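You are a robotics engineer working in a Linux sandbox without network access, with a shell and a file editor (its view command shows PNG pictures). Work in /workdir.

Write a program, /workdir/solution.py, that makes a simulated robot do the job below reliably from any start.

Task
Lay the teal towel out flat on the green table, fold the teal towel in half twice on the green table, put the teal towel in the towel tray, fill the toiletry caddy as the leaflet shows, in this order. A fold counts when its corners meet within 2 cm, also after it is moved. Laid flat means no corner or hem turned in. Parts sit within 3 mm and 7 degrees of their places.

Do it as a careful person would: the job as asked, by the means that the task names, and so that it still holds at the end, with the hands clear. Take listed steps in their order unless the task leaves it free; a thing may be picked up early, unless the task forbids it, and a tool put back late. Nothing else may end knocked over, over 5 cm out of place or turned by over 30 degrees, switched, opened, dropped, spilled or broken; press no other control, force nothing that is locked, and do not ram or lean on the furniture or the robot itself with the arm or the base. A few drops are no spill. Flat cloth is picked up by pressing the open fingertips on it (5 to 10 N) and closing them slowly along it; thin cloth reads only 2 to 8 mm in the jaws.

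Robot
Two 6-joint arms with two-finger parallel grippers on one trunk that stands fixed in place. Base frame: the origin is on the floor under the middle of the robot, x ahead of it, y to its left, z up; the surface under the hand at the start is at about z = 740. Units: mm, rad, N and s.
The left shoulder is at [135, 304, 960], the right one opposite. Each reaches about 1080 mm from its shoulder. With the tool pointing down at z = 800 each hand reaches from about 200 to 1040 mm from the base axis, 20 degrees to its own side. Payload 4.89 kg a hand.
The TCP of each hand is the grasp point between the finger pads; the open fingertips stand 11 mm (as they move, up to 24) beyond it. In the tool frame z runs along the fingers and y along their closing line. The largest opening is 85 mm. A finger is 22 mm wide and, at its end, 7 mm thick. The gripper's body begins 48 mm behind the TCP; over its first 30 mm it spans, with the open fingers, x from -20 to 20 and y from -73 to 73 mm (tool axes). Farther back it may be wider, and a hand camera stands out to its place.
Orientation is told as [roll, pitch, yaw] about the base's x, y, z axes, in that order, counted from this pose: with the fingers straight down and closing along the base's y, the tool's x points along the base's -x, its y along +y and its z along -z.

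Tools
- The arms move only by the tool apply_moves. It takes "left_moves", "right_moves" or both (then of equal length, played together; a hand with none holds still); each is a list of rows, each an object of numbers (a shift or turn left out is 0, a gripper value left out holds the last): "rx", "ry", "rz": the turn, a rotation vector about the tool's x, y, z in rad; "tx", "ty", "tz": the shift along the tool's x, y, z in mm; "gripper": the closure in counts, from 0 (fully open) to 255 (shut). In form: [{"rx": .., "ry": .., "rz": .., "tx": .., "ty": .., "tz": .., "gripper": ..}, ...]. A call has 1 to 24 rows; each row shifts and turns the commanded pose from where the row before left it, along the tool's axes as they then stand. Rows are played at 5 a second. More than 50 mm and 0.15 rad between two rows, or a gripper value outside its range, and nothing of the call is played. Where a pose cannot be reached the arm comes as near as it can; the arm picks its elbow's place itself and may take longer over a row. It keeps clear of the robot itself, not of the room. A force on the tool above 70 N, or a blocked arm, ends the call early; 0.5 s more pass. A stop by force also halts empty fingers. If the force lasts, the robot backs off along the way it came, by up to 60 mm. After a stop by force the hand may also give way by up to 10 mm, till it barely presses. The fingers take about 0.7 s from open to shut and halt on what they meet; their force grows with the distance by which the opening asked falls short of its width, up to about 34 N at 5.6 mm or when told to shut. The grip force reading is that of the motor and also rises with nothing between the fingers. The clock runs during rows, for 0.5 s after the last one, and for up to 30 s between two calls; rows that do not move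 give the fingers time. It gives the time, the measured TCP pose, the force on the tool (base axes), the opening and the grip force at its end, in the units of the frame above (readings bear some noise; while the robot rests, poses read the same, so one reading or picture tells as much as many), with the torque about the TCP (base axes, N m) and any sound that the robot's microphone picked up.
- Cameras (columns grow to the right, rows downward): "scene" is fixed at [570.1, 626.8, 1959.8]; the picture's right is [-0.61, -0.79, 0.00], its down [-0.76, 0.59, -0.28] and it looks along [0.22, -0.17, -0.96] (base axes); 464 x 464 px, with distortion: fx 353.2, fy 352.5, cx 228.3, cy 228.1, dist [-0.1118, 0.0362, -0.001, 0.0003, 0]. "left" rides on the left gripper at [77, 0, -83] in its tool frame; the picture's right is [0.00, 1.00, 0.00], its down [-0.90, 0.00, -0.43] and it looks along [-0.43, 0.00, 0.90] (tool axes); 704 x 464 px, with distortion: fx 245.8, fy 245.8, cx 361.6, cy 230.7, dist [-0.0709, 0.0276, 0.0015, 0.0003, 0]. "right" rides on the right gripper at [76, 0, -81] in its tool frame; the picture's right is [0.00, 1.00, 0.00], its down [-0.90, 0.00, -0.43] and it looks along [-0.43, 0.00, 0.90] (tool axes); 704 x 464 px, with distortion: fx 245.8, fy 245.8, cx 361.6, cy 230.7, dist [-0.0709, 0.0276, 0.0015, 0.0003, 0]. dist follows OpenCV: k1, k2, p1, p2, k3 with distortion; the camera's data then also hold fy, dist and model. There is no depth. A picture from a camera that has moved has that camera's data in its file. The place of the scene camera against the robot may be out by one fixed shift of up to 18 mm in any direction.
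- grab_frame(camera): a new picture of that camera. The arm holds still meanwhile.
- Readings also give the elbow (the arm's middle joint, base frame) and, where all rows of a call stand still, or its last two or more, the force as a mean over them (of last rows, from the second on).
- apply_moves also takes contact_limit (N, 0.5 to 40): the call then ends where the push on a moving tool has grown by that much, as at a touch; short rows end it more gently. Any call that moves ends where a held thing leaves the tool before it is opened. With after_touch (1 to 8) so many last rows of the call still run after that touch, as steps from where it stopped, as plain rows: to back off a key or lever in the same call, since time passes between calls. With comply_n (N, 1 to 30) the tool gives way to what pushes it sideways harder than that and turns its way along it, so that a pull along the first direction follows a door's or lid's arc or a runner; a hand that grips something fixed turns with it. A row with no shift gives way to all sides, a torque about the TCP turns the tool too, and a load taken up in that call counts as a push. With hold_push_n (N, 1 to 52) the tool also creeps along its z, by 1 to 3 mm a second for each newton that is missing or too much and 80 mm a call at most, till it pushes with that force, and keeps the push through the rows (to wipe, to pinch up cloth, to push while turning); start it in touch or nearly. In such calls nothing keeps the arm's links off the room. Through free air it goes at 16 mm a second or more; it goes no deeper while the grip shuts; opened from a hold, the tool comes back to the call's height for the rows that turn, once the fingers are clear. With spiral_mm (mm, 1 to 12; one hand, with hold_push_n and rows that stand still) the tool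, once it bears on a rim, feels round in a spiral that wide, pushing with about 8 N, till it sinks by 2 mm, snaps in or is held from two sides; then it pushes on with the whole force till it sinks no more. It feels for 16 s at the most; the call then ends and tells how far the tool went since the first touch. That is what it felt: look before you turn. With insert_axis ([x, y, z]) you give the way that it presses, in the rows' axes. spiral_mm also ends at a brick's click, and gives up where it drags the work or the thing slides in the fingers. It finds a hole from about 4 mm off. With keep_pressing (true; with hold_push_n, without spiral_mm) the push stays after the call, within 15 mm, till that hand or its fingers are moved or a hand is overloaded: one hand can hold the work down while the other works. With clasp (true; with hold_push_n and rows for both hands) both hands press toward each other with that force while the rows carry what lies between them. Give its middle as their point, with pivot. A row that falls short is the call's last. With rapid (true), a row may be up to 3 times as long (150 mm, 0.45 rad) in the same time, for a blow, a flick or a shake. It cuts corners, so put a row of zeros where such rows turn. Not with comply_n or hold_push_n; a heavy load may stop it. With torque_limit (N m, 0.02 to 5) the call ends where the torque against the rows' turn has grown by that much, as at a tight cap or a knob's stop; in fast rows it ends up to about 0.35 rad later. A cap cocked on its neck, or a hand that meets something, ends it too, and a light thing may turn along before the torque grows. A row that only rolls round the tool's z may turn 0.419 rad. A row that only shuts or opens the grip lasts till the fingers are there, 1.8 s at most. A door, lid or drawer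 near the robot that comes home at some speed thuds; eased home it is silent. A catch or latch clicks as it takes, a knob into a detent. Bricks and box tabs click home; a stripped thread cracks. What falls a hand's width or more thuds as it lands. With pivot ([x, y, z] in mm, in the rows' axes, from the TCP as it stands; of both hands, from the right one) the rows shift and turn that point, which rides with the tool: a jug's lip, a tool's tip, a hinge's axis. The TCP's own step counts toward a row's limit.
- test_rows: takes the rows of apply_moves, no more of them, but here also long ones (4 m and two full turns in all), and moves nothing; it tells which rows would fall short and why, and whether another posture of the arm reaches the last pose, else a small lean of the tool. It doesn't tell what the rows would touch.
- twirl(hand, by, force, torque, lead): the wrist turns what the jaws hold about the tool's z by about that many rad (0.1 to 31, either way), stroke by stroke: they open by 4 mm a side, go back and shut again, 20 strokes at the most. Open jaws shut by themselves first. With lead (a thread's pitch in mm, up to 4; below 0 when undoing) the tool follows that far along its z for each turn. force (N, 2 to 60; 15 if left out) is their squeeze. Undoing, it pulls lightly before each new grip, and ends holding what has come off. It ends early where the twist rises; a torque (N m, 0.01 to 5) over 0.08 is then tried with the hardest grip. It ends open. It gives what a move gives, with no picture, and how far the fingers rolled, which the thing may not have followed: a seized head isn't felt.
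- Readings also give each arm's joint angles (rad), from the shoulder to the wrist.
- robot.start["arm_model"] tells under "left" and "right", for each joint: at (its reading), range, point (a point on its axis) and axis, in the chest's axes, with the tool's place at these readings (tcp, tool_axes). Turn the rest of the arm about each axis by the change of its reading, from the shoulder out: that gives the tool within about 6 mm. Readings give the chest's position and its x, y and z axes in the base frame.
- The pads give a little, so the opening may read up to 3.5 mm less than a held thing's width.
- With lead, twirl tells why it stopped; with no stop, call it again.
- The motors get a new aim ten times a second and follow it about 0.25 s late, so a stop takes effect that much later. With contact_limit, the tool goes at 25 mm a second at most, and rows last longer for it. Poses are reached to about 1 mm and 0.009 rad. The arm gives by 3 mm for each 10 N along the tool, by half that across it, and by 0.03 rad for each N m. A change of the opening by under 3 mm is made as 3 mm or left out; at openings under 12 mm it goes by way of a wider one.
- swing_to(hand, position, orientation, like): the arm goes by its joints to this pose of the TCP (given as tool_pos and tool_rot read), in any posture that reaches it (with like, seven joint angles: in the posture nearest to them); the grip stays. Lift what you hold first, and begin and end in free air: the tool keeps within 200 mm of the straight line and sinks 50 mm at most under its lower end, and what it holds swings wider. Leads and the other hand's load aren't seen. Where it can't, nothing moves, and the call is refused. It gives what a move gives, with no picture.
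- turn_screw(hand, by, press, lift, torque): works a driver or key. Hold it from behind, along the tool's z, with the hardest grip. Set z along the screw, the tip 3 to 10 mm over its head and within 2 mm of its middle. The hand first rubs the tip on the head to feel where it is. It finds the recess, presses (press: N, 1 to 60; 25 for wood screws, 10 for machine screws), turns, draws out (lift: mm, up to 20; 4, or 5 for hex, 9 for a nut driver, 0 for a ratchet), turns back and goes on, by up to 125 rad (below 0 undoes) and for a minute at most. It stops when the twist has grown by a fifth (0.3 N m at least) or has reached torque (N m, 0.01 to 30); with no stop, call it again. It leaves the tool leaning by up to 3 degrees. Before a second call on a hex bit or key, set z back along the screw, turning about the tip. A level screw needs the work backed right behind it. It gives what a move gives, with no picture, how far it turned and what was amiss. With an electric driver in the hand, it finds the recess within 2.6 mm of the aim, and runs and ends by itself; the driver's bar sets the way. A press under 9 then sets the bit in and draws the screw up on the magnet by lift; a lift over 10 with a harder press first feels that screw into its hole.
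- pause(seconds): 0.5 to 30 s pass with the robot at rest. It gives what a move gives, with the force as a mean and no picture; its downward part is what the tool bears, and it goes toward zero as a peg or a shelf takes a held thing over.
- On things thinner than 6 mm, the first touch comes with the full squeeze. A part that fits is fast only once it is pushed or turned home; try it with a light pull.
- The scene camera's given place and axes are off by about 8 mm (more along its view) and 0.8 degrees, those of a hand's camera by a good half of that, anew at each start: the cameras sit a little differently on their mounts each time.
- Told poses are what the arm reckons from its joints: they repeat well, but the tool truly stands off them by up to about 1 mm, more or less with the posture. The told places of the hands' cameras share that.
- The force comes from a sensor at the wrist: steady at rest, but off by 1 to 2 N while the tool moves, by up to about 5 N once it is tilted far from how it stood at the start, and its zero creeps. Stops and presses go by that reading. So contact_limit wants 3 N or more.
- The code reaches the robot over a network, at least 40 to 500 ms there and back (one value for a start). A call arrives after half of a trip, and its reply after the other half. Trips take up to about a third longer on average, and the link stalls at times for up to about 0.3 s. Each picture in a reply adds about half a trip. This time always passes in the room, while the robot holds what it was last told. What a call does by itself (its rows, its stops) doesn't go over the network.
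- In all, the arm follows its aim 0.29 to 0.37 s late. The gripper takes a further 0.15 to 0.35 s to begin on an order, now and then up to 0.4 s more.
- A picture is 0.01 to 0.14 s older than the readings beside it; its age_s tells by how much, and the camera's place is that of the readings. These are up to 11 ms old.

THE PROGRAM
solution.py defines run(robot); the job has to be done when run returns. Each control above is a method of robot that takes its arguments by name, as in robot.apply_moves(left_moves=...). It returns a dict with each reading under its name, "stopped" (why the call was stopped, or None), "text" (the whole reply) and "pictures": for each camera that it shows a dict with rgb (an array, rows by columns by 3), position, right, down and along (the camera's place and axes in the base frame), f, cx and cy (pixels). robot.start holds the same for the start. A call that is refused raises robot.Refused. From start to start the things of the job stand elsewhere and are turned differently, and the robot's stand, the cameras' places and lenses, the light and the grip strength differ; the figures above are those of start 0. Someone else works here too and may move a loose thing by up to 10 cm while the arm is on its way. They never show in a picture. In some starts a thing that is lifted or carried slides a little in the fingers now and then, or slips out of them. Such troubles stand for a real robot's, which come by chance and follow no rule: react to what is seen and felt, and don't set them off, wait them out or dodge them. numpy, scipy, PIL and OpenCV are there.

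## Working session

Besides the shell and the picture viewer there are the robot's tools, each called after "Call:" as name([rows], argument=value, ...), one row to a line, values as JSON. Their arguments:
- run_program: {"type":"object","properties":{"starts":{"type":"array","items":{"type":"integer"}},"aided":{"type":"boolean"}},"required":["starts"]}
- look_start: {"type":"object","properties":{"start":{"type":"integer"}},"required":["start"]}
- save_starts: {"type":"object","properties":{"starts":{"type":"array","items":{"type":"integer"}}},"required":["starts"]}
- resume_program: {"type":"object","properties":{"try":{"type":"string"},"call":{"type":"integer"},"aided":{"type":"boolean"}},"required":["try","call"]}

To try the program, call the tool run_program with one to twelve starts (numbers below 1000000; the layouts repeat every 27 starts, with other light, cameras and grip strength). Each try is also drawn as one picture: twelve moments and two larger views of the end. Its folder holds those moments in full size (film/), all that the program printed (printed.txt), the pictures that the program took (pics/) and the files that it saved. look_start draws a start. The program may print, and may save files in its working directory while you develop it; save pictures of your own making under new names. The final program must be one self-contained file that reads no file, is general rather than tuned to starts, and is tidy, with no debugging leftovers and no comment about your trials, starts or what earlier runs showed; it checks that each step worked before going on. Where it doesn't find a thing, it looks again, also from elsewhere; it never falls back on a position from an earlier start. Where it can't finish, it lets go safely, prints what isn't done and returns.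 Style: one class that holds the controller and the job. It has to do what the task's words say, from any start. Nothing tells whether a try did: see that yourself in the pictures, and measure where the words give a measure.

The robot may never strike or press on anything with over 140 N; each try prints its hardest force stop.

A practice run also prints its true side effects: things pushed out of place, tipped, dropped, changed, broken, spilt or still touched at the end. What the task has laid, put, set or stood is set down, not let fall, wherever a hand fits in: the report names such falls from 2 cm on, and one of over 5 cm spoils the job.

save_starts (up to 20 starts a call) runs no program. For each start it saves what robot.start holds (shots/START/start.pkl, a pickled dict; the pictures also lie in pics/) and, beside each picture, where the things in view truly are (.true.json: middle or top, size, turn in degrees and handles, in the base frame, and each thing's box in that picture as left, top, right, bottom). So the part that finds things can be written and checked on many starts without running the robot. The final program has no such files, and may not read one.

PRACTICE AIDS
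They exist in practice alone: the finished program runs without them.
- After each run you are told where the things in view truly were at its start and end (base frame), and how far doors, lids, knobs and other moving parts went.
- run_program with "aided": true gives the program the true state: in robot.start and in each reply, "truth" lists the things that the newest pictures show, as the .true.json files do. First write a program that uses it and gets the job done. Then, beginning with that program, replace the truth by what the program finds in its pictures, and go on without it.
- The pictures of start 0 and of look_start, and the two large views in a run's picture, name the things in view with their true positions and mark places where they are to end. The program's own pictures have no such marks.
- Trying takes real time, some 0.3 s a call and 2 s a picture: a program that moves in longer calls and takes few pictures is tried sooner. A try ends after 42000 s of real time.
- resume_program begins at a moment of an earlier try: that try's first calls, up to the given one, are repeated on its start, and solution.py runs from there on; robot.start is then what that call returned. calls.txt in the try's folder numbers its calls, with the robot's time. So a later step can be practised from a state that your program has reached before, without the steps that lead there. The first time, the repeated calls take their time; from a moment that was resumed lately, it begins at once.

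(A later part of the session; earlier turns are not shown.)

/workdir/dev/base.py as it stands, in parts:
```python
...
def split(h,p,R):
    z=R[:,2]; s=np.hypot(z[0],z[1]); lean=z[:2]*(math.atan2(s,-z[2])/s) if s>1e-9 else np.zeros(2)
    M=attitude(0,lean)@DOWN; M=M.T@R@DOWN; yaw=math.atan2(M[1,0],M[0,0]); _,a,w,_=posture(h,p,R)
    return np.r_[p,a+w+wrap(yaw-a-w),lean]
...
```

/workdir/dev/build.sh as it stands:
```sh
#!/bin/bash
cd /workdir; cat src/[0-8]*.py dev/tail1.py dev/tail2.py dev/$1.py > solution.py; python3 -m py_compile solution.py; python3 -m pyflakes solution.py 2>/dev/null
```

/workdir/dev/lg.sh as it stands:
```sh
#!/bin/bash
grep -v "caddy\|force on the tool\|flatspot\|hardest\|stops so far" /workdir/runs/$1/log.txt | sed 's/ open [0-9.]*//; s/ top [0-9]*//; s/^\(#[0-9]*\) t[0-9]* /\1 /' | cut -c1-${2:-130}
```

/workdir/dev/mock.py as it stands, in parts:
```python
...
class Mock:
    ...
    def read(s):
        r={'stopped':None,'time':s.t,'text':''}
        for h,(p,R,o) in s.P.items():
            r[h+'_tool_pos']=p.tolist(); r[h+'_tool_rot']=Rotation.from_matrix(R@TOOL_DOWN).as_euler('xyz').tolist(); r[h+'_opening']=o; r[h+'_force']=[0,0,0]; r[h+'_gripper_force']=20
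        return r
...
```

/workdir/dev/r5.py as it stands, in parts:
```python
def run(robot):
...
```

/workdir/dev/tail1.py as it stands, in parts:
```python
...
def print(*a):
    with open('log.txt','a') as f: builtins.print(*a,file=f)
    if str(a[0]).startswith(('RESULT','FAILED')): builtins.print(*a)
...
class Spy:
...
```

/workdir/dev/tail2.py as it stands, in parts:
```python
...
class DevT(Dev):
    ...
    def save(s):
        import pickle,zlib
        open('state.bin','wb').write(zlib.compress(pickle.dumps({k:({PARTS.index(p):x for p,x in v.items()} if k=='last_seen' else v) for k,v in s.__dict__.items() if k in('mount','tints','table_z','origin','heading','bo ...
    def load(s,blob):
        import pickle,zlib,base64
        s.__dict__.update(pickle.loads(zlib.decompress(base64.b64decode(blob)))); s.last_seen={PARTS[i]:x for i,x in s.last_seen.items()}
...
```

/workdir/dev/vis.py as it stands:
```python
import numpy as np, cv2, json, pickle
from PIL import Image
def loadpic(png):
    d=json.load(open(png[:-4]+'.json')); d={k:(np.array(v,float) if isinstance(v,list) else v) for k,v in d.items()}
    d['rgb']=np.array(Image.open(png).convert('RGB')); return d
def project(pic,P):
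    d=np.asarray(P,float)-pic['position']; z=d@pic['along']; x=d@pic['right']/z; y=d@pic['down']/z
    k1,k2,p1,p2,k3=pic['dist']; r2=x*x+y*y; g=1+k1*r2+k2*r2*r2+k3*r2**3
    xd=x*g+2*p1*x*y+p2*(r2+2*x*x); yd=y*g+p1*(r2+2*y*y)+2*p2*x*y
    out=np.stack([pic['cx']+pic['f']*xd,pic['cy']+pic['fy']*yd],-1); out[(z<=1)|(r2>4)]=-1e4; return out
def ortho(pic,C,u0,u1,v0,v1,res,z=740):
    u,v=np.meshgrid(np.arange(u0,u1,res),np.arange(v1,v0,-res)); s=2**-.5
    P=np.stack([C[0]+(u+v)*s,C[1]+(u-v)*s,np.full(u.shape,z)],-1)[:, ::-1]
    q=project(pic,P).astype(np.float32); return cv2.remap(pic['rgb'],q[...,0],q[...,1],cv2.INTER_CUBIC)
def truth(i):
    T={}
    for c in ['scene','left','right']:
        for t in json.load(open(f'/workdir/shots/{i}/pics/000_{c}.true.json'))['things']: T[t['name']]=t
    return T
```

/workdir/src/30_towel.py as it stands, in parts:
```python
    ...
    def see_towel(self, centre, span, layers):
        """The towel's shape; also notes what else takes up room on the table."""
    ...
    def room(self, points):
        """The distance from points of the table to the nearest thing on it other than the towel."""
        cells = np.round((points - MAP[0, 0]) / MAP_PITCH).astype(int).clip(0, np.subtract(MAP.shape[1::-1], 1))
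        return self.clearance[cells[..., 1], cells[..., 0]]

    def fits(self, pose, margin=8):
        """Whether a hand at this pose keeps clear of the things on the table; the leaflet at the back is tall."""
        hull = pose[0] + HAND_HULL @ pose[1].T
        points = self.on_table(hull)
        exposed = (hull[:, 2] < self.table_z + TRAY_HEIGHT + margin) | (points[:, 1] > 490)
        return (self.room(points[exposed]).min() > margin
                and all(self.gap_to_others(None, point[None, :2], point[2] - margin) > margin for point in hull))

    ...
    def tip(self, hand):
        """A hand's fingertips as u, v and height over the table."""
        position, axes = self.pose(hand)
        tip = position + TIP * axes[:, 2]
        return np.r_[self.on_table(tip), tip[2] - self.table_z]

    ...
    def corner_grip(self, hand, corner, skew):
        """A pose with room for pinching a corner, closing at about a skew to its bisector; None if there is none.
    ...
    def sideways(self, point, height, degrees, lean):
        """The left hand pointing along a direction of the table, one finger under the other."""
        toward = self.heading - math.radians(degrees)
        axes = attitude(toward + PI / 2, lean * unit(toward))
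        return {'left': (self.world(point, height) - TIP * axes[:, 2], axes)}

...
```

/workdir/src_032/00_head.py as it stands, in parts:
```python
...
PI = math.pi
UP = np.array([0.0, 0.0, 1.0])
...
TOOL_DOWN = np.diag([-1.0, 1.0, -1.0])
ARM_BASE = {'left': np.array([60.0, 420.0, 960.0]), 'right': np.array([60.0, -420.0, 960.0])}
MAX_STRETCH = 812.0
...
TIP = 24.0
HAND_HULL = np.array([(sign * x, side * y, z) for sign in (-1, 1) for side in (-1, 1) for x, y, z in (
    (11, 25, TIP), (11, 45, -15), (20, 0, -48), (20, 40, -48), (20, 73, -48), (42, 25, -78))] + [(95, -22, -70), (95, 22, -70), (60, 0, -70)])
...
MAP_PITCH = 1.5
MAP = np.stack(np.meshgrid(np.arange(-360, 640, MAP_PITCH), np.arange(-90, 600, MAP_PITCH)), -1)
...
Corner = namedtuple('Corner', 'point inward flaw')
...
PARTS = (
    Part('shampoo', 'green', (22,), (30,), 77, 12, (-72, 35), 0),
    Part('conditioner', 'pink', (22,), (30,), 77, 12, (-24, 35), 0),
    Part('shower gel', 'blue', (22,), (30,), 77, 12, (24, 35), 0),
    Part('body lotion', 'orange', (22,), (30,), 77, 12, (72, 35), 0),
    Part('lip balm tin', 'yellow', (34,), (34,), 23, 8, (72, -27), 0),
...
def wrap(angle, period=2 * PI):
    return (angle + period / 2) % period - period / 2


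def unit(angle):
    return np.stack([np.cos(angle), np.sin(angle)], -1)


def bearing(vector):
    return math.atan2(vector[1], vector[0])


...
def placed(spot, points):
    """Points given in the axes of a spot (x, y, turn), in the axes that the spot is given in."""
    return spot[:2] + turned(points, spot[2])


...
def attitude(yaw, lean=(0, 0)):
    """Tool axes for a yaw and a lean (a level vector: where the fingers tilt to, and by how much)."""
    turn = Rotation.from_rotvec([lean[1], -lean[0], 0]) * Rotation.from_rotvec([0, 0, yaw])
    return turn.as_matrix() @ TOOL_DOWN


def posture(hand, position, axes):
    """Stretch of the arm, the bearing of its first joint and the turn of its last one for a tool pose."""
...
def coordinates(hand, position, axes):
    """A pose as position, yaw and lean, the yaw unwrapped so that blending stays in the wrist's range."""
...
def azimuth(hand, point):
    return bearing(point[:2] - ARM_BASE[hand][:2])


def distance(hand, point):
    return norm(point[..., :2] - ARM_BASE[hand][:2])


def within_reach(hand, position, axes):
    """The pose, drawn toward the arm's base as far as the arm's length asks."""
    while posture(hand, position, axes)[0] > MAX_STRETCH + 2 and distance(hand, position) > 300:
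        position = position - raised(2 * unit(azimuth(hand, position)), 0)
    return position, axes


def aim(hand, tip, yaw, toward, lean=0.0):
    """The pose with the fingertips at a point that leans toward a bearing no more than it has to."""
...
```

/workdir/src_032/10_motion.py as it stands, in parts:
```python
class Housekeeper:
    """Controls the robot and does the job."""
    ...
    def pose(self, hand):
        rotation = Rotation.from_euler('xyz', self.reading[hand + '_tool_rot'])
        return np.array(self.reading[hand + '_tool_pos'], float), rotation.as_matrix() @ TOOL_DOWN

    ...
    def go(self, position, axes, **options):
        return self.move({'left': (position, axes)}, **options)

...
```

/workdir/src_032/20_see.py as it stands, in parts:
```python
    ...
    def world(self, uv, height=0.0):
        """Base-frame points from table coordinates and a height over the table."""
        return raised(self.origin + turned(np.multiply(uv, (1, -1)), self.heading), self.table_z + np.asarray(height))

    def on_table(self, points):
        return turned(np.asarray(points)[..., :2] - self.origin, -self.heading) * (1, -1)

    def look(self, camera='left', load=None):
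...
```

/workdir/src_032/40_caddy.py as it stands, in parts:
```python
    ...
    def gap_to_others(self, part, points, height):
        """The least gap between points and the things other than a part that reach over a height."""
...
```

```bash
cd /workdir; grep -h "^RESULT fold2" -r runs/0{27,28,29,30,31,32}_start*/log.txt /dev/null | cut -c8-100 | head -50; cat > /tmp/t2.py <<'E'
import sys; sys.argv=sys.argv[:1]
exec(open('/workdir/dev/mock.py').read())
for i in range(27):
    T=truth(i); K=k=Housekeeper(Mock()); k.heading=PI/4; k.origin=np.array(T['green table']['top'][:2])-421*unit(-PI/4)
    t=T['towel tray inside']; tray=np.r_[k.on_table(np.array(t['top'])),math.radians(wrap(45-t['yaw'],180))]
    out=[]
    for c in ((-92,-122),(-80,-108)):
        degrees = math.degrees(tray[2]) + 50
        aside = np.clip(degrees - math.degrees(k.heading - azimuth('left', k.world(tray[:2]))), -15, 15)
        def held(ahead, height, far=1.0):
            point = placed(tray, c) + (55 + ahead) * unit(math.radians(degrees))
            return k.sideways(point, height, degrees - far * aside, .95 + .25 * far)
        out.append(next(run for run in range(260, -260, -5) if posture('left', *held(run, 215)['left'])[0] < MAX_STRETCH))
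    print(i,(tray*[1,1,57.3]).round(),out,'az %.0f'%math.degrees(k.heading - azimuth('left', k.world(tray[:2]))),'dist %.0f'%distance('left',k.world(tray[:2])))
E
python3 /tmp/t2.py
```

```text
fold2 True box(159,219) t326 max 30 (0,-30,2) (-4,-7,13) (-18,-21,19)
fold2 False box(161,210) t386 max 35 (-29,-13,1) (-34,8,11) (-13,-1,11)
fold2 False box(164,211) t391 max 35 (-29,-13,1) (-34,8,11) (-13,-1,11)
fold2 True box(159,212) t339 max 22 (8,16,1) (2,22,13) (-8,20,20)
fold2 False box(161,202) t393 max 24 (13,5,12) (13,13,22) (-10,10,24)
fold2 False box(163,204) t397 max 24 (13,5,12) (13,13,22) (-10,10,24)
fold2 True box(150,211) t346 max 15 (6,-6,5) (-1,-8,10) (-5,5,21)
fold2 False box(175,205) t412 max 106 (96,44,3) (0,0,6) (7,8,14)
fold2 False box(178,205) t417 max 106 (96,44,3) (0,0,6) (7,8,14)
fold2 True box(152,209) t408 max 12 (2,-12,6) (-2,-11,13) (-4,-6,19)
fold2 False box(157,210) t470 max 12 (-11,0,4) (-11,5,10) (-4,3,17)
fold2 False box(159,207) t474 max 12 (-11,0,4) (-11,5,10) (-4,3,17)
fold2 True box(148,209) t338 max 15 (1,-4,6) (4,1,17) (-4,10,26)
fold2 False box(155,213) t398 max 17 (-6,-8,4) (2,-9,15) (10,-3,23)
fold2 True box(156,214) t402 max 17 (-6,-8,4) (2,-9,15) (10,-3,23)
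fold2 False box(205,275) t589 max 206 (174,72,0) (160,84,3) (-9,168,6)
fold2 False box(209,274) t595 max 206 (174,72,0) (160,84,3) (-9,168,6)
fold2 True box(160,212) t644 max 33 (13,-8,7) (13,14,16) (-1,22,24)
fold2 True box(150,219) t354 max 26 (-13,-18,1) (-18,-13,14) (-22,-13,20)
fold2 False box(160,208) t414 max 27 (-23,6,0) (-22,13,8) (-23,14,14)
fold2 False box(160,209) t419 max 27 (-23,6,0) (-22,13,8) (-23,14,14)
fold2 True box(149,208) t407 max 16 (-2,-9,5) (-3,3,14) (-10,4,23)
fold2 False box(147,206) t470 max 22 (4,-17,0) (5,-12,13) (10,-20,25)
fold2 False box(150,204) t475 max 22 (4,-17,0) (5,-12,13) (10,-20,25)
fold2 True box(152,211) t472 max 15 (-1,-13,4) (-8,-9,9) (-10,-1,22)
fold2 False box(148,209) t535 max 20 (-5,-6,22) (9,-12,23) (-6,1,23)
fold2 True box(149,211) t540 max 20 (-5,-6,22) (9,-12,23) (-6,1,23)
fold2 True box(149,215) t353 max 23 (6,-8,5) (-6,-3,18) (-14,3,22)
fold2 True box(158,215) t420 max 21 (-14,1,3) (-11,9,16) (0,17,19)
0 [370. 234.   5.] [130, 115] az 29 dist 1067
1 [269. 222. -24.] [225, 205] az 42 dist 983
2 [303. 181.   6.] [185, 170] az 41 dist 1016
3 [312. 241.  24.] [135, 115] az 43 dist 1062
4 [334. 269. -26.] [150, 130] az 32 dist 1054
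5 [288. 227.  30.] [160, 145] az 44 dist 1035
6 [298. 233.   9.] [155, 135] az 44 dist 1047
7 [367. 200.   0.] [155, 135] az 28 dist 1048
8 [358. 213.   5.] [155, 135] az 29 dist 1046
9 [308. 212.   2.] [190, 170] az 36 dist 1015
10 [296. 193.  10.] [185, 165] az 42 dist 1018
11 [342. 232. -22.] [160, 140] az 30 dist 1042
12 [312. 266.  28.] [150, 130] az 42 dist 1045
13 [341. 219.  -5.] [170, 150] az 29 dist 1034
14 [353. 260.   7.] [135, 115] az 31 dist 1066
15 [303. 240.  27.] [140, 120] az 44 dist 1055
16 [325. 212. -20.] [150, 135] az 42 dist 1053
17 [297. 239.  10.] [150, 135] az 44 dist 1050
18 [284. 276.  19.] [190, 170] az 34 dist 1015
19 [324. 233.   6.] [175, 160] az 31 dist 1027
20 [282. 232. -22.] [170, 155] az 44 dist 1035
21 [279. 244.  29.] [200, 180] az 43 dist 1006
22 [317. 248. -17.] [175, 155] az 31 dist 1029
23 [307. 275.  12.] [170, 150] az 33 dist 1035
24 [287. 222.  12.] [170, 155] az 43 dist 1031
25 [366. 208.  21.] [150, 130] az 38 dist 1049
26 [353. 241.   8.] [145, 125] az 30 dist 1056
```

```bash
cd /workdir; dev/lg.sh 032_start1 140 | sed -n 6,62p; echo ==== 20; awk '/inspect soap dish/{p=1} p' runs/032_start20/log.txt | cut -c1-170 | head -40
```

```text
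#42 SEE (102,301,3) (-34,243,2) (-95,281,10) (120,142,37)
      area 0.252 box (208,211) room 7 (-14,162)f14 (-29,176)f29 (-75,154)f20 (-92,279)f35 (-16,285)f25 (83,308)f23 (96,300)f25 (117,258)f24 
#46 pinch l(-56,262,15) o5.5 | x-124 l0.00
#49  carry l(-169,80,590) | (-141,129,128) (-158,20,306) (-199,112,558) (-127,81,252)
#51  carry l(235,175,169) | (-72,157,4) (77,146,5) (196,206,149) (33,232,5)
#54 tail (-73,157) f7 in 40 d 363
#57  carry l(20,300,40) | (-72,157,4) (79,146,7) (31,298,39) (33,232,3)
#59  letgo (-72,157,4) (79,146,5) (10,348,3) (33,232,3)
#64 pinch l(-54,168,8) o0.0 | x-1 l0.00
the fingers did not catch the towel
#72 SEE (-73,158,3) (81,146,6) (3,344,3) (31,229,3)
      area 0.239 box (191,195) room 27 (-71,158)f8 (-62,247)f26 (-50,325)f17 (-9,339)f22 (111,294)f14 (117,267)f25 (46,139)f14
#77 pinch l(-58,176,8) o2.3 | x88 l0.00
    #79 stopped in row 11 (left hand): the held thing left the tool; the comma | stopped in row 11 (left hand): the held thing left the tool
#79  carry l(20,184,387) OFF(209,62,-203) | (-68,113,3) (-10,140,3) (65,352,8) (-33,180,9)
the towel slipped from the fingers
#87 SEE (-68,113,3) (-10,140,3) (65,352,8) (-33,180,9)
      area 0.266 box (193,234) room 51 (-119,136)f16 (-117,238)f9 (11,349)f10 (64,353)f5 (79,150)f14
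#91 pinch l(47,312,4) o0.0 | x147 l0.00
the fingers did not catch the towel
#99 SEE (-68,113,3) (-10,140,3) (67,359,7) (-33,180,9)
      area 0.273 box (195,245) room 52 (-118,136)f16 (-117,239)f11 (-50,285)f11 (-35,275)f10 (67,360)f6 (74,152)f13
#103 pinch l(-78,158,12) o8.6 | x88 l0.00
#106  carry l(-168,81,591) | (-156,31,506) (-131,156,250) (-136,106,214) (-173,79,506)
#108  carry l(235,174,170) | (236,134,73) (48,260,3) (16,195,3) (255,167,54)
#110 tail (6,140) f7 in 58 d 310
#112  carry l(20,300,40) | (-35,301,3) (48,260,3) (16,195,3) (32,274,11)
#114  letgo (-36,303,3) (49,260,3) (16,195,3) (33,273,12)
#119 pinch l(21,155,6) o6.6 | x14 l0.00
#122  carry l(-170,82,590) | (-206,32,145) (-156,146,409) (-196,120,534) (-177,17,201)
#124  carry l(234,175,169) | (-107,105,3) (222,277,10) (228,219,110) (4,105,4)
#129  carry l(-167,81,591) | (-156,136,144) (-167,7,408) (-148,41,533) (-199,131,196)
#131  carry l(235,174,170) | (-42,187,3) (223,143,11) (265,161,103) (-90,210,41)
#133 tail (-42,91) f4 in 82 d 369
#135  carry l(20,300,40) | (-42,187,3) (41,163,14) (27,262,46) (-90,210,41)
#137  letgo (-42,187,3) (41,163,14) (27,267,39) (-90,210,41)
#142 pinch l(-41,113,6) o10.9 | x-51 l0.00
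#145  carry l(-166,80,591) | (-202,71,481) (-214,83,165) (-171,74,181) (-238,114,532)
#147  carry l(234,177,170) | (193,210,58) (-83,180,9) (-35,155,3) (156,224,120)
#152  carry l(-168,80,590) | (-124,81,469) (-155,114,158) (-180,95,178) (-99,51,522)
#154  carry l(234,175,170) | (287,189,38) (-46,180,3) (-85,173,13) (262,129,83)
#156 tail (-64,101) f4 in 67 d 380
#158  carry l(20,299,39) | (38,212,19) (-46,180,3) (-85,173,13) (10,266,3)
#160  letgo (40,207,20) (-46,180,3) (-85,173,13) (11,266,3)
no diagonal of the towel was found
#168 SEE (40,207,20) (-46,180,3) (-85,173,13) (11,266,3)
      area 0.297 box (199,264) room 18 (-67,97)f5 (-111,209)f6 (-29,280)f14 (-31,336)f9 (160,262)f13
#172 pinch l(-45,130,7) o0.0 | x145 l0.00
the fingers did not catch the towel
#180 SEE (39,206,20) (-44,190,4) (-85,173,10) (10,266,3)
      area 0.289 box (199,258) room 18 (-62,100)f4 (-110,210)f4 (-32,336)f9 (157,259)f14
#184 pinch l(-43,138,8) o7.4 | x99 l0.00
#187  carry l(-169,82,591) | (-185,86,168) (-206,175,458) (-222,71,566) (-152,32,209)
#189  carry l(235,175,169) | (-76,176,5) (188,288,58) (176,172,147) (28,126,3)
#191 tail (-77,175) f6 in 39 d 359
#193  carry l(20,300,41) | (-75,178,5) (89,340,12) (-34,306,4) (28,126,3)
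#195  letgo (-75,178,5) (89,340,13) (-32,305,3) (28,126,3)
==== 20
#391 t890 inspect soap dish [655.6 115.4 768.9   0.8]  (array([ 0.6,  0.4, -0.1]), -137.0, 0)
#393 t897   settle 1 [-0.2  0.2 -0.3]
#396 t902  take True check [0.1 0.4] 1.00 at [ 0.6 -0.3 13.8] open 58.1 19.0
    #398 stopped in row 7 (left hand): the held thing left the tool; the comman | stopped in row 7 (left hand): the held thing left the tool; the commanded pose is now th
#399 t906   caddy True 0.61 [-0.3  1.4 -0.   0.7]
#407 t919   caddy True 0.78 [ 0.4 -1.7 -0.  -0.7]
#413 t931 inspect soap dish [718.1  33.6 768.9   0.8]  (array([  1.1,   0.6, -22.1]), -137.0, 35)
#416 t941   settle 2 [-0.   0.2  0.3]
#419 t945  take False check [2.2 0.2] 0.46 at [-0.  -0.5 16.5] open 42.2 1.1
#428 t961   caddy True 0.70 [-2.8  3.7  0.   0.9]
#434 t974 inspect soap dish [717.4  27.3 759.9   2.4]  (array([  0.4,  -6.7, -35.1]), -135.0, 47)
#439 t991   settle 3 [-0.8 -0.  -3. ]
#440 t991  take False check [1.1 1.5] 0.17 at [ 0.7  0.  39. ] open 70.0 26.7
#450 t1013   caddy True 0.83 [-0.1 -1.6 -0.   0.1]
#456 t1026 inspect soap dish [705.8  39.7 768.9   0.7]  (array([-0.2, -0.3, -0.1]), -138.0, 0)
#458 t1034   settle 1 [-0.  -0.3  0.1]
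#460 t1036  take False check [-0.4 -0.2] 1.00 at [ 0.   0.4 18.9] open 59.8 0.6
#469 t1053   caddy True 0.82 [0.1 0.  0.  0. ]
#475 t1066 inspect soap dish [705.8  39.8 768.9   0.7]  (array([-0.2, -0.2, -0.1]), -138.0, 0)
#477 t1074   settle 1 [0.  0.3 0.8]
#479 t1076  take False check [-0.4 -0.2] 1.00 at [ 0.4 -0.2 19.1] open 59.8 0.0
FAILED the soap dish did not go into its place
```

```bash
cd /workdir; for s in 12 20; do echo == $s; dev/lg.sh 032_start$s 140 | awk '/foldspot/{exit} NR>5' | grep -v "^      area\|^      found" ; done | head -90; grep -h "tail\b" runs/032_start*/log.txt | grep -o "tail.*" | tr '\n' ';'
```

```text
== 12
#42 SEE (98,301,3) (-38,243,2) (-99,280,9) (138,131,6)
#46 pinch l(127,141,3) o6.0 | x-120 l0.00
#49  carry l(-171,82,590) | (-244,28,346) (-202,86,102) (-136,106,209) (-173,84,592)
#51  carry l(231,173,169) | (234,187,3) (-154,138,4) (-5,171,3) (229,175,170)
#57  carry l(-171,82,590) | (-199,12,346) (-145,73,95) (-211,95,216) (-171,83,591)
#59  carry l(232,174,170) | (68,144,14) (-108,86,6) (-39,158,8) (233,175,171)
#61 tail (-109,85) f5 in 12 d 420
#66 pinch r(-87,85,3) o5.6 | x149 l0.14
#69  carry r(-197,125,379) l(202,-20,380) | (32,-72,172) (-212,124,378) (-127,118,356) (204,-17,381)
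#70  carry r(-111,359,54) l(288,214,55) | (87,41,4) (-125,354,52) (-42,349,3) (290,217,57)
#72  letgo (87,41,4) (-125,354,52) (-42,349,3) (300,213,17)
#76 NEAR (-56,125) (87,41,4) (-125,354,52) (-42,349,3) (300,213,17)
a corner of the towel is not where it should be
#84  letgo (-28,210,3) (-39,331,36) (-121,280,28) (76,101,3)
#89 SEE (-28,210,3) (-39,331,36) (-121,280,28) (76,101,3)
#93 pinch l(80,101,9) o6.4 | x89 l0.00
#96  carry l(-171,82,591) | (-191,81,432) (-192,16,167) (-162,22,187) (-240,59,521)
#98  carry l(233,175,170) | (285,240,30) (-67,51,7) (-25,77,3) (205,199,78)
#103  carry l(-171,81,591) | (-107,89,441) (-230,152,166) (-230,100,180) (-96,105,526)
#105  carry l(232,177,170) | (238,218,37) (-117,250,3) (-87,201,9) (286,188,84)
#107 tail (-122,252) f9 in -7 d 379
#109  carry l(20,301,41) | (73,213,40) (-118,249,3) (-87,201,10) (87,279,63)
#111  letgo (75,218,41) (-118,249,3) (-87,201,10) (89,282,63)
#115 pinch l(-102,246,5) o6.0 | x125 l0.00
#118  carry l(-171,78,590) | (-96,48,213) (-178,88,586) (-184,123,355) (-183,49,101)
#120  carry l(233,177,171) | (54,152,3) (226,186,167) (167,241,4) (-142,80,5)
#122 tail (-143,81) f4 in 40 d 449
#127 pinch r(-124,92,3) o6.4 | x175 l0.00
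#129  carry r(-196,125,380) l(229,-30,380) | (-67,68,156) (241,-20,376) (102,25,158) (-212,125,377)
#130  carry r(-111,359,55) l(315,204,54) | (-37,122,3) (325,216,55) (137,98,3) (-126,356,52)
#132  letgo (-37,122,3) (329,210,12) (137,98,3) (-126,355,52)
#136 NEAR (-56,125) (-37,122,3) (329,210,12) (137,98,3) (-126,355,52)
#140 pinch l(-32,142,5) o6.4 | x-71 l0.00
#141  carry l(134,139,457) r(-91,139,459) | (155,137,455) (152,167,67) (-140,171,85) (-91,123,461)
#142  carry r(-92,-86,426) l(134,-85,424) | (153,-87,420) (153,-38,34) (-84,42,64) (-97,-102,427)
#144  carry r(-117,214,104) l(134,215,105) | (154,213,101) (121,-10,-134) (-169,7,-100) (-117,198,105)
#145   drape {'lead': -19.7, 'roll': 1.6, 'width': 246.6}
#146  carry r(-114,394,12) l(134,414,15) | (153,413,16) (147,35,4) (-153,47,3) (-110,377,13)
#148  letgo (151,447,9) (147,35,4) (-153,47,3) (-140,458,5)
#153 SEE (151,447,9) (147,35,4) (-153,47,3) (-140,458,5)
RESULT flat t455
== 20
#42 SEE (90,303,3) (-45,243,2) (-107,280,10) (121,135,21)
RESULT MOVED #46 towel tray inside [4.0, -1.0, 0.0]
RESULT MOVED #46 towel tray [4.0, -1.0, 0.0]
#46 pinch l(116,143,4) o6.1 | x-147 l0.00
#49  carry l(-181,80,590) | (-241,25,341) (-223,67,109) (-139,109,216) (-184,84,612)
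#51  carry l(223,174,170) | (115,140,3) (-118,136,3) (21,208,2) (218,176,191)
#54 tail (-152,120) f9 in 29 d 432
#59 pinch r(-131,127,4) o8.5 | x163 l0.00
#61  carry r(-235,124,380) l(174,-25,380) | (29,-2,156) (-219,126,380) (-130,63,195) (178,-22,402)
#62  carry r(-151,360,56) l(259,211,55) | (46,73,3) (-135,365,55) (-82,176,3) (257,209,77)
#64  letgo (48,75,3) (-135,365,56) (-88,177,3) (269,253,9)
#68 NEAR (-95,125) (48,75,3) (-135,365,55) (-88,177,3) (269,253,9)
#72 pinch l(-83,197,4) o5.4 | x-71 l0.00
#73  carry l(54,140,456) r(-131,140,459) | (-105,211,90) (-132,159,454) (67,140,455) (26,132,50)
#74  carry r(-92,-85,425) l(94,-84,424) | (-57,5,57) (-87,-66,419) (106,-85,422) (76,-41,20)
#76  carry r(-107,216,104) l(94,215,105) | (-93,1,-86) (-111,234,97) (107,214,103) (24,-25,-133)
#77   drape {'lead': -40.3, 'roll': 1.6, 'width': 196.5}
#78  carry r(-104,374,16) F6 l(93,413,13) | (-63,45,3) (-111,389,9) (105,413,14) (69,14,3)
#80  letgo (-63,45,3) (-105,420,20) (110,426,7) (69,14,3)
#85 SEE (-63,45,3) (-105,420,20) (110,426,7) (69,14,3)
#89 pinch l(58,26,3) o6.1 | x-143 l0.00
#92  carry l(-181,83,590) | (-184,138,326) (-145,106,91) (-237,88,206) (-182,81,590)
#94  carry l(223,176,171) | (95,227,6) (-129,124,3) (-71,134,19) (222,175,170)
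#96 tail (-131,124) f4 in 25 d 412
#101 pinch r(-110,129,4) o6.1 | x155 l0.06
#103  carry r(-235,125,380) l(156,-18,380) | (28,-8,150) (-249,124,376) (-168,29,157) (153,-19,380)
#104  carry r(-149,362,56) l(242,217,56) | (63,62,7) (-162,358,53) (-138,121,3) (239,217,55)
#106  letgo (62,63,7) (-162,358,53) (-138,121,3) (254,199,15)
#110 NEAR (-95,125) (62,63,7) (-162,358,53) (-138,121,3) (254,199,15)
#114 pinch l(-129,138,4) o6.1 | x-85 l0.00
#115  carry l(97,142,455) r(-129,142,459) | (-137,63,74) (-129,131,459) (112,142,453) (129,149,67)
#116  carry r(-133,-85,425) l(94,-85,425) | (-138,-145,36) (-135,-97,425) (108,-85,421) (127,-51,39)
#118  carry r(-160,216,105) l(93,216,104) | (-179,-34,-128) (-158,205,104) (107,214,100) (105,-6,-125)
#119   drape {'lead': -3.7, 'roll': 1.6, 'width': 248.2}
#120  carry r(-156,411,13) l(95,413,15) | (-180,31,7) (-151,401,12) (109,413,15) (117,35,3)
#122  letgo (-180,31,7) (-190,441,12) (103,449,10) (117,37,3)
#127 SEE (-180,31,7) (-190,441,12) (103,449,10) (117,37,3)
RESULT flat t349
tail (-162,139) f6 in -7 d 415;tail (-147,160) f7 in 15 d 395;tail (-54,175) f4 in 37 d 315;tail (-179,156) f5 in 28 d 424;tail (-73,157) f7 in 40 d 363;tail (6,140) f7 in 58 d 310;tail (-42,91) f4 in 82 d 369;tail (-64,101) f4 in 67 d 380;tail (-77,175) f6 in 39 d 359;tail (-17,268) f7 in -44 d 290;tail (-122,190) f4 in 11 d 390;tail (-109,85) f5 in 12 d 420;tail (-122,252) f9 in -7 d 379;tail (-143,81) f4 in 40 d 449;tail (-94,29) f10 in 22 d 439;tail (-209,147) f4 in 33 d 453;tail (-198,92) f5 in 33 d 466;tail (-178,89) f6 in 34 d 465;tail (-193,129) f4 in 33 d 453;tail (-152,120) f9 in 29 d 432;tail (-131,124) f4 in 25 d 412;tail (-183,107) f5 in 29 d 460;tail (-139,96) f8 in 65 d 405;tail (-161,166) f4 in -19 d 394;tail (-173,168) f5 in 3 d 404;tail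 (-192,78) f3 in 36 d 465;tail (140,190) f7 in 128 d 203;tail (-145,92) f6 in 37 d 418;tail (-205,120) f4 in 34 d 458;
```

```bash
cd /workdir; python3 - <<'E'
import base64
blob=base64.b64encode(open('/workdir/runs/032_start26/state.bin','rb').read()).decode()
open('/workdir/dev/r5.py','w').write(f'''def run(robot):
    k=DevT(Spy(robot)); k.load({blob!r})
    P=builtins.print
    p0,R0=k.pose('left'); tip=p0+TIP*R0[:,2]; yaw=coordinates('left',p0,R0)[3]
    def rows(poses):
        at=k.pose('right'); out=[]
        for p,R in poses:
            a,b=coordinates('right',*at),coordinates('right',*within_reach('right',p,R))
            for x in np.linspace(a,b,5)[1:]:
                n=x[:3],attitude(x[3],x[4:]); c=np.r_[(n[0]-at[0])@at[1],Rotation.from_matrix(at[1].T@n[1]).as_rotvec()]; at=n
                out.append(dict(zip(('tx','ty','tz','rx','ry','rz'),c.tolist())))
        return out
    for lean,dv,dz in ((0,0,0),(.3,0,0),(.6,0,0),(.6,-50,0),(.6,0,60)):
        t=tip+k.world((0,dv),dz)-k.world((0,0))
        k.go(*aim('left',t,yaw,azimuth('left',t),lean)); P('L',lean,dv,dz,k.tip('left'),'elbow',k.on_table(np.array(k.reading['left_elbow'])),k.reading['left_elbow'][2]-740)
        for v in (50,100,150):
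            line=''
            for u in (-200,-170,-140):
                for turn in (0,PI+.25):
                    w=k.world((u,v)); s=azimuth('right',w); p,R=aim('right',w,s+turn-.3*(turn==0)+PI*0,s+wrap(turn,PI)) if turn else aim('right',w,s,s)
                    line+=' '
                    for h in (0,60,130,180):
                        x=robot.test_rows(right_moves=rows([(p+h*UP,R)]))['text']
                        line+='.' if 'every row' in x else ('X' if 'other arm' in x else '?') if '4' in x.split('(')[0] else 'o'
                line+=' |'
            P('  v',v,line)
    P(robot.test_rows(right_moves=rows([(p+h*UP,R)])).keys(), k.reading.keys())
''')
E
bash dev/build.sh r5; python3 dev/ortho.py /tmp/a.png -460 -160 130 430 29 032_start20:465 032_start20:471 032_start20:475 032_start20:409 032_start20:411 032_start20:413
```

```text
(no output)
```

Call:
resume_program(try="032_start26", call=56, aided=true)

```text
start 26: the program ran to its end; ended at 153 s after 366 calls; force stops 0; side effects: gs towel is still touched; picture: runs/034_start26/film.png
truly, at the start (base frame, mm): teal towel middle [816.0, 455.0, 764.0], its own corners [[929.0, 457.0, 743.0], [792.0, 402.0, 742.0], [774.0, 332.0, 749.0], [836.0, 606.0, 746.0]], 26% lying open; green table top [958.0, 315.0, 740.0], turned -135.0 degrees; towel tray inside top [1080.0, 692.0, 746.0], turned -143.0 degrees; toiletry caddy middle [656.0, 150.0, 759.0], turned -135.0 degrees; shampoo bottle middle [634.0, 284.0, 787.0], turned -135.0 degrees; conditioner bottle middle [495.0, 97.0, 755.0], turned -37.0 degrees; shower gel bottle middle [578.0, 228.0, 787.0], turned -135.0 degrees; body lotion bottle middle [462.0, 205.0, 787.0], turned 77.0 degrees; soap dish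 middle [585.0, 333.0, 759.0], turned -135.0 degrees; lavender soap middle [535.0, 383.0, 758.0], turned -135.0 degrees; cotton bud pot middle [486.0, 341.0, 774.0], turned 41.0 degrees; pot lid middle [443.0, 298.0, 757.0], turned 148.0 degrees; lip balm tin middle [414.0, 238.0, 760.0], turned 131.0 degrees; toiletries board middle [580.0, 226.0, 744.0], turned -135.0 degrees
truly, at the end (base frame, mm): teal towel middle [847.0, 540.0, 790.0], its own corners [[874.0, 658.0, 744.0], [691.0, 496.0, 743.0], [757.0, 398.0, 750.0], [934.0, 634.0, 970.0]], 33% lying open; green table top [958.0, 315.0, 740.0], turned -135.0 degrees; towel tray inside top [1080.0, 692.0, 746.0], turned -143.0 degrees; toiletry caddy middle [656.0, 150.0, 759.0], turned -135.0 degrees; shampoo bottle middle [634.0, 284.0, 787.0], turned -135.0 degrees; conditioner bottle middle [495.0, 97.0, 755.0], turned -37.0 degrees; shower gel bottle middle [578.0, 228.0, 787.0], turned -135.0 degrees; body lotion bottle middle [462.0, 205.0, 787.0], turned 77.0 degrees; soap dish middle [585.0, 333.0, 759.0], turned -135.0 degrees; lavender soap middle [535.0, 383.0, 758.0], turned -135.0 degrees; cotton bud pot middle [486.0, 341.0, 774.0], turned 41.0 degrees; pot lid middle [443.0, 298.0, 757.0], turned 148.0 degrees; lip balm tin middle [414.0, 238.0, 760.0], turned 131.0 degrees; toiletries board middle [580.0, 226.0, 744.0], turned -135.0 degrees; towel tray middle [1080.0, 692.0, 754.0], turned -143.0 degrees
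L 0 0 0 [189.6 176.  170.8] elbow [-226.1 -129.9] 388.0
  v 50  XXXX XXXX | XXXX .oXX | XXXX .... |
  v 100  .XXX .... | ..XX .... | ..XX .... |
  v 150  .... .... | .... .... | .... .... |
L 0.3 0 0 [191.5 174.9 169.5] elbow [-275.6 -156.6] 482.79999999999995
  v 50  ..XX .... | ...X .... | .... .... |
  v 100  .... .... | .... .... | .... .... |
  v 150  .... .... | .... .... | .... .... |
L 0.6 0 0 [189.6 175.5 170.4] elbow [-299.7 -170.6] 514.0999999999999
  v 50  .... .... | .... .... | .... .... |
  v 100  .... .... | .... .... | .... .... |
  v 150  .... .... | .... .... | .... .... |
L 0.6 -50 0 [190.3 125.4 170.5] elbow [-309.7 -190.4] 530.0999999999999
  v 50  .... .... | .... .... | .... .... |
  v 100  .... .... | .... .... | .... .... |
  v 150  .... .... | .... .... | .... .... |
L 0.6 0 60 [190.3 175.7 230.6] elbow [-316.8 -176.2] 532.0999999999999
  v 50  .... .... | .... .... | .... .... |
  v 100  .... .... | .... .... | .... .... |
  v 150  .... .... | .... .... | .... .... |
dict_keys(['stopped', 'text', 'every row is in reach', 'truth', 'pictures']) dict_keys(['stopped', 'text', 'time', 'left_tool_pos', 'left_tool_rot', 'left_force', 'left_ft_torque', 'left_opening', 'left_gripper_force', 'left_joint angles', 'left_elbow', 'right_tool_pos', 'right_tool_rot', 'right_force', 'right_ft_torque', 'right_opening', 'right_gripper_force', 'right_joint angles', 'right_elbow', "left joints allow a turn about the tool's z of", 'chest position', 'chest axes', 'truth', 'pictures'])
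```

View /tmp/a.png

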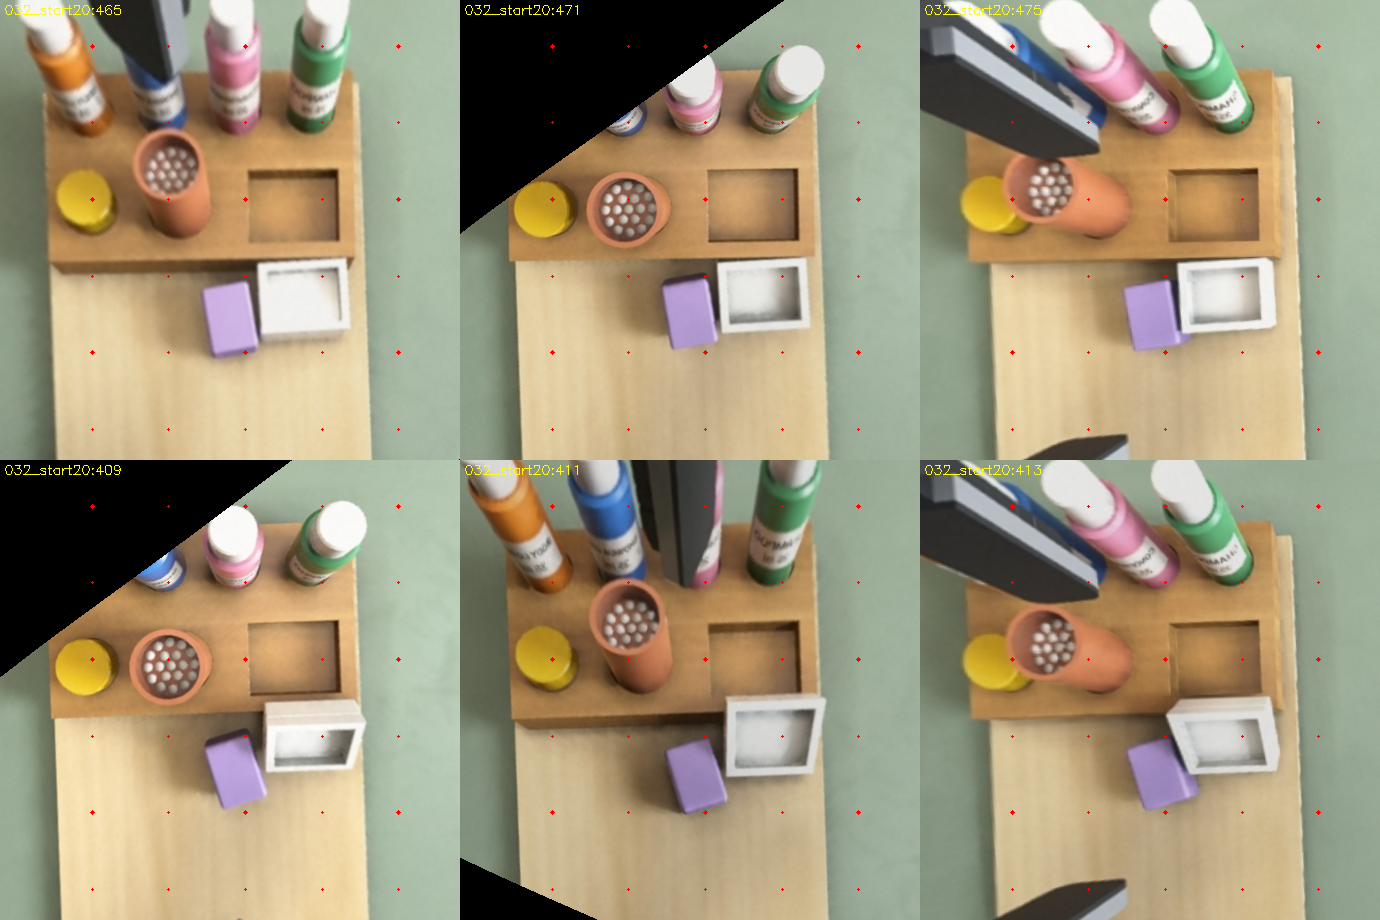

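```bash
cd /workdir; cat > dev/replay.py <<'E'
# offline views from a try's pictures:  k,view=open_try('032_start16'); view(call)
import sys,json,pickle,zlib,glob,os,numpy as np,cv2
from PIL import Image
exec(''.join(open(f).read() for f in sorted(glob.glob('/workdir/src/[0-8]*.py'))))
np.set_printoptions(precision=1,suppress=True,linewidth=200)
def open_try(name):
    d='/workdir/runs/'+name
    pics=[os.path.basename(f)[:-4] for f in sorted(glob.glob(d+'/pics/*.png')) if not os.path.basename(f).startswith('000')]
    calls=[int(l.split()[0]) for l in open(d+'/calls.txt') if 'grab_frame' in l]
    class R: start={}
    k=Housekeeper(R); k.__dict__.update(pickle.loads(zlib.decompress(open(d+'/state.bin','rb').read()))); k.last_seen={PARTS[i]:x for i,x in k.last_seen.items()}
    def view(call,opening=85):
        p=pics[max(i for i,c in enumerate(calls) if c<=call)]; j=json.load(open(f'{d}/pics/{p}.json')); cam=p.split('_')[1]
        j={a:np.array(b) if isinstance(b,list) else b for a,b in j.items()}; j['rgb']=np.array(Image.open(f'{d}/pics/{p}.png').convert('RGB'))
        A=np.array([-.9*j['down']-.43*j['along'],j['right'],-.43*j['down']+.9*j['along']]).T; u,_,v=np.linalg.svd(A); A=u@v
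        k.reading={cam+'_tool_pos':j['position']-A@(77,0,-83),cam+'_tool_rot':Rotation.from_matrix(A@TOOL_DOWN).as_euler('xyz'),cam+'_opening':opening}
        R.grab_frame=staticmethod(lambda camera:{'pictures':{camera:j}})
        return k.look(cam)
    return k,view
E
cat > /tmp/t3.py <<'E'
exec(open('/workdir/dev/replay.py').read())
k,view=open_try('032_start16'); k.withdraw=lambda:None
ims=[]
for c,l in ((40,1),(182,5),(190,1)):
    k.overview=lambda *a:[view(c),view(c+2)]
    s=k.see_towel((0,0),0,l); im=np.dstack([(k.clearance<0)*255]*3).astype(np.uint8)
    cv2.polylines(im,[((s.line-MAP[0,0])/MAP_PITCH).astype(np.int32)],True,(0,255,0),2); ims.append(im[::-1])
    print(s.area/np.prod(cv2.minAreaRect(s.line.astype(np.float32))[1]))
Image.fromarray(np.hstack(ims)).resize((1500,345)).save('/tmp/a.png')
for p in s.line[::30]:
    i=unit(bearing(s.line.mean(0)-p)); print(p,k.room(p+20*i),k.corner_grip('left',Corner(p+20*i,i,None),0) is not None)
E
python3 /tmp/t3.py
```

```text
0.7030053300903454
0.8653455005183134
0.7614312115534498
[213.   25.6] 46.52418725781247 False
[163.6  58.4] 36.6196668472011 False
[122.4  98.4] 41.270449476592816 False
[143. 143.] 20.89258241577618 False
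[182.9 186.9] -3.0 False
[236.3 211. ] -10.606601717798213 False
[261.  239.7] -3.3541019662496847 False
[253.1 197.6] -1.5 False
[267.7 206. ] 4.242640687119286 False
[257.  157.7] -18.30983342360055 False
[280.2 209.6] -2.121320343559643 False
[330.1 191.5] -9.486832980505138 False
[352.6 147.9] 1.5 False
[312.4 106.8] -4.242640687119286 False
[285.3  56.8] 1.5 False
[231.   45.6] 21.47673159491453 False
```

View /tmp/a.png

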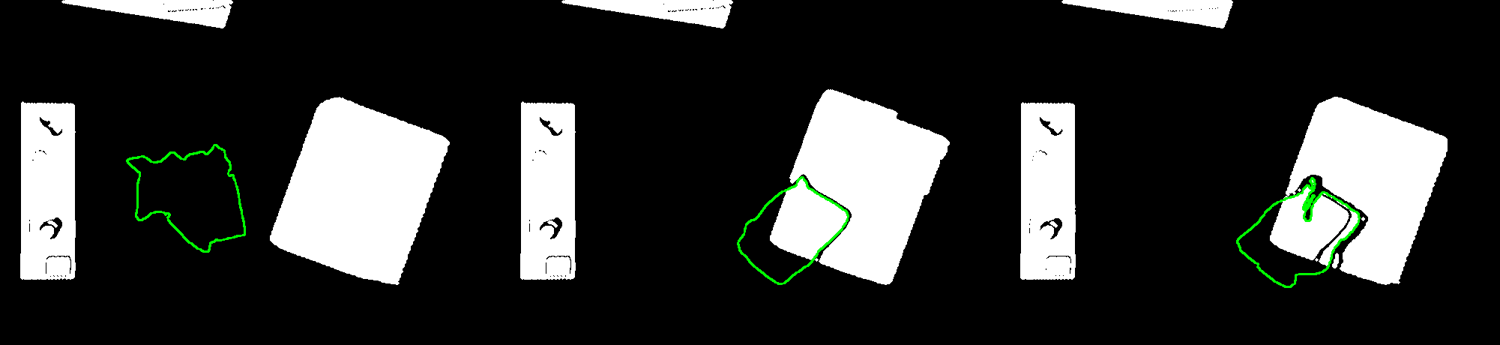

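```bash
cd /workdir; cat >> /tmp/t3.py <<'E'
pose=aim('left',k.world((140,110)),0.,0.); hull=pose[0]+HAND_HULL@pose[1].T
print(k.fits(pose),k.room(k.on_table(hull)),[k.gap_to_others(None,p[None,:2],p[2]-8) for p in hull][:3],posture('left',*pose))
print(k.corner_grip('left',Corner(np.array([140.,110]),unit(.3),None),0))
print(k.corner_grip('left',Corner(np.array([40.,110]),unit(.3),None),0))
E
python3 /tmp/t3.py | tail -9
```

```text
[352.6 147.9] 1.5 False
[312.4 106.8] -4.242640687119286 False
[285.3  56.8] 1.5 False
[231.   45.6] 21.47673159491453 False
True [ 50.1  68.3  25.5  59.3  89.7  37.   23.3  25.5  25.5  14.8  25.6  -8.5  66.   79.7  58.5  82.5 108.3  89.5  45.6  46.6  58.5  54.4  63.2  76.4 136.9 129.4  97. ] [200, 200, 200] (731.104293173327, 0.15471952762408853, -0.15471952762408853)
None
(array([844. , 352.6, 763.9]), array([[-0.4,  0.9,  0. ],
       [ 0.9,  0.4,  0. ],
       [ 0. ,  0. , -1. ]]))
```

```bash
cd /workdir; cat >> /tmp/t3.py <<'E'
F=k.fits
def fits(pose,m=8):
    hull=pose[0]+HAND_HULL@pose[1].T; P=k.on_table(hull); print(k.on_table(pose[0]),k.room(P[hull[:,2]<k.table_z+36]),F(pose)); return F(pose)
k.fits=fits
print(k.corner_grip('left',Corner(np.array([213.,45]),unit(1.5),None),0))
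print(s.line.mean(0),k.origin,k.heading,k.on_table(ARM_BASE['left']))
E
python3 /tmp/t3.py | tail -9 | cut -c1-150
```

```text
[219.7  65.6] [ 7.5 26.2 28.  47. ] False
[219.7  65.6] [47.  28.  26.2  7.5] False
[208.4  67.3] [16.8 55.7  3.  42.3] False
[208.4  67.3] [42.3  3.  55.7 16.8] False
[221.4  67. ] [ 8.5 21.5 28.9 42.3] True
(array([927.6, 503.4, 763.9]), array([[-1. ,  0.2,  0. ],
       [ 0.2,  1. ,  0. ],
       [ 0. ,  0. , -1. ]]))
[243.9 145.7] [723.6 394.2] 0.7854206150166594 [-451.  -487.5]
```

```bash
cd /workdir; grep -v "settle\|  caddy" runs/032_start9/log.txt | awk '/towel done/{p=1} p' | cut -c1-170 | grep -A4 "lotion\|^caddy\|stopped" | head -50; grep -h "label err" runs/0*/log.txt | awk '{print $NF}' | sort -n | tr '\n' ' '
```

```text
#260 t603 inspect body lotion [518.7 102.3 825.8  -0.2]  (array([ 0.7, -0.7, -0.2]), -35.0, 0)
#260 t603   label err 3
#267 t616  take True check [-0.  -0.5] 0.67 at [ 0.  -0.6 12.6] open 22.0 19.7
#274 t631  seat True foot over caddy top -8.0 xy [0.7 0.1] F [-0.5, -0.2, 1.0] open 21.5
#283 t647 inspect lip balm tin [464.9 123.3 771.8  -0. ]  (array([-0.1, -0.7, -0.2]), 33.0, 0)
--
    #365 stopped in row 5 (left hand): it sank and bears again, or is held from | stopped in row 5 (left hand): it sank and bears again, or is held from two sides; the co
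#365 t808  seat True foot over caddy top -9.9 xy [-1.2  0.7] F [-0.3, 0.6, 1.0] open 58.0
#374 t825 inspect pot lid [506.6 234.4 765.8   0.2]  (array([ 0.6, -0.6, -0.2]), 156.0, 0)
#382 t843  take True check [-0.   0.8] 0.88 at [-0.3  0.5 15.4] open 42.0 19.2
#388 t854  seat True foot over caddy top 33.0 xy [ 0.3 -0.4] F [-0.9, 1.0, 1.4] open 42.0
--
    #406 stopped in row 12 (left hand): the held thing left the tool; the comma | heard: thud | stopped in row 12 (left hand): the held thing left the tool; the commanded
#421 t915 inspect soap [616.8 187.4 764.3   2.6]  (array([-0.2, -0.6, -3.7]), 147.0, 0)
#428 t927  take True check [-1.2 -1.3] 1.00 at [ 0.4 -0.6 18.8] open 44.1 19.7
#435 t940  seat True foot over caddy top 2.9 xy [-0.2 -0.5] F [-0.3, 0.5, 1.4] open 44.1
RESULT misplaced [] t959
caddy [671.0, -3.0, 759.0] 135.0 0
  shampoo         [-0.1  0.4] [759.0, 836.0] yaw 0.0 tilt 0
  conditioner     [-0.   0.4] [759.0, 836.0] yaw 2.0 tilt 0
  shower gel      [0.  0.4] [759.0, 836.0] yaw -1.0 tilt 0
  body lotion     [-0.6 -0.4] [759.0, 836.0] yaw -8.0 tilt 0
  lip balm tin    [-0.6 -0.6] [759.0, 782.0] yaw -102.0 tilt 0
  cotton bud pot  [0.1 0.1] [759.0, 809.0] yaw 90.0 tilt 0
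  soap dish       [-0.1  0.8] [759.0, 779.0] yaw -1.0 tilt 0
  pot lid         [-0.6 -0.6] [802.0, 819.0] yaw 21.0 tilt 0
-1 -1 -1 0 0 0 0 0 0 0 0 0 0 0 0 0 0 1 1 1 1 1 1 1 1 1 2 2 3 
```

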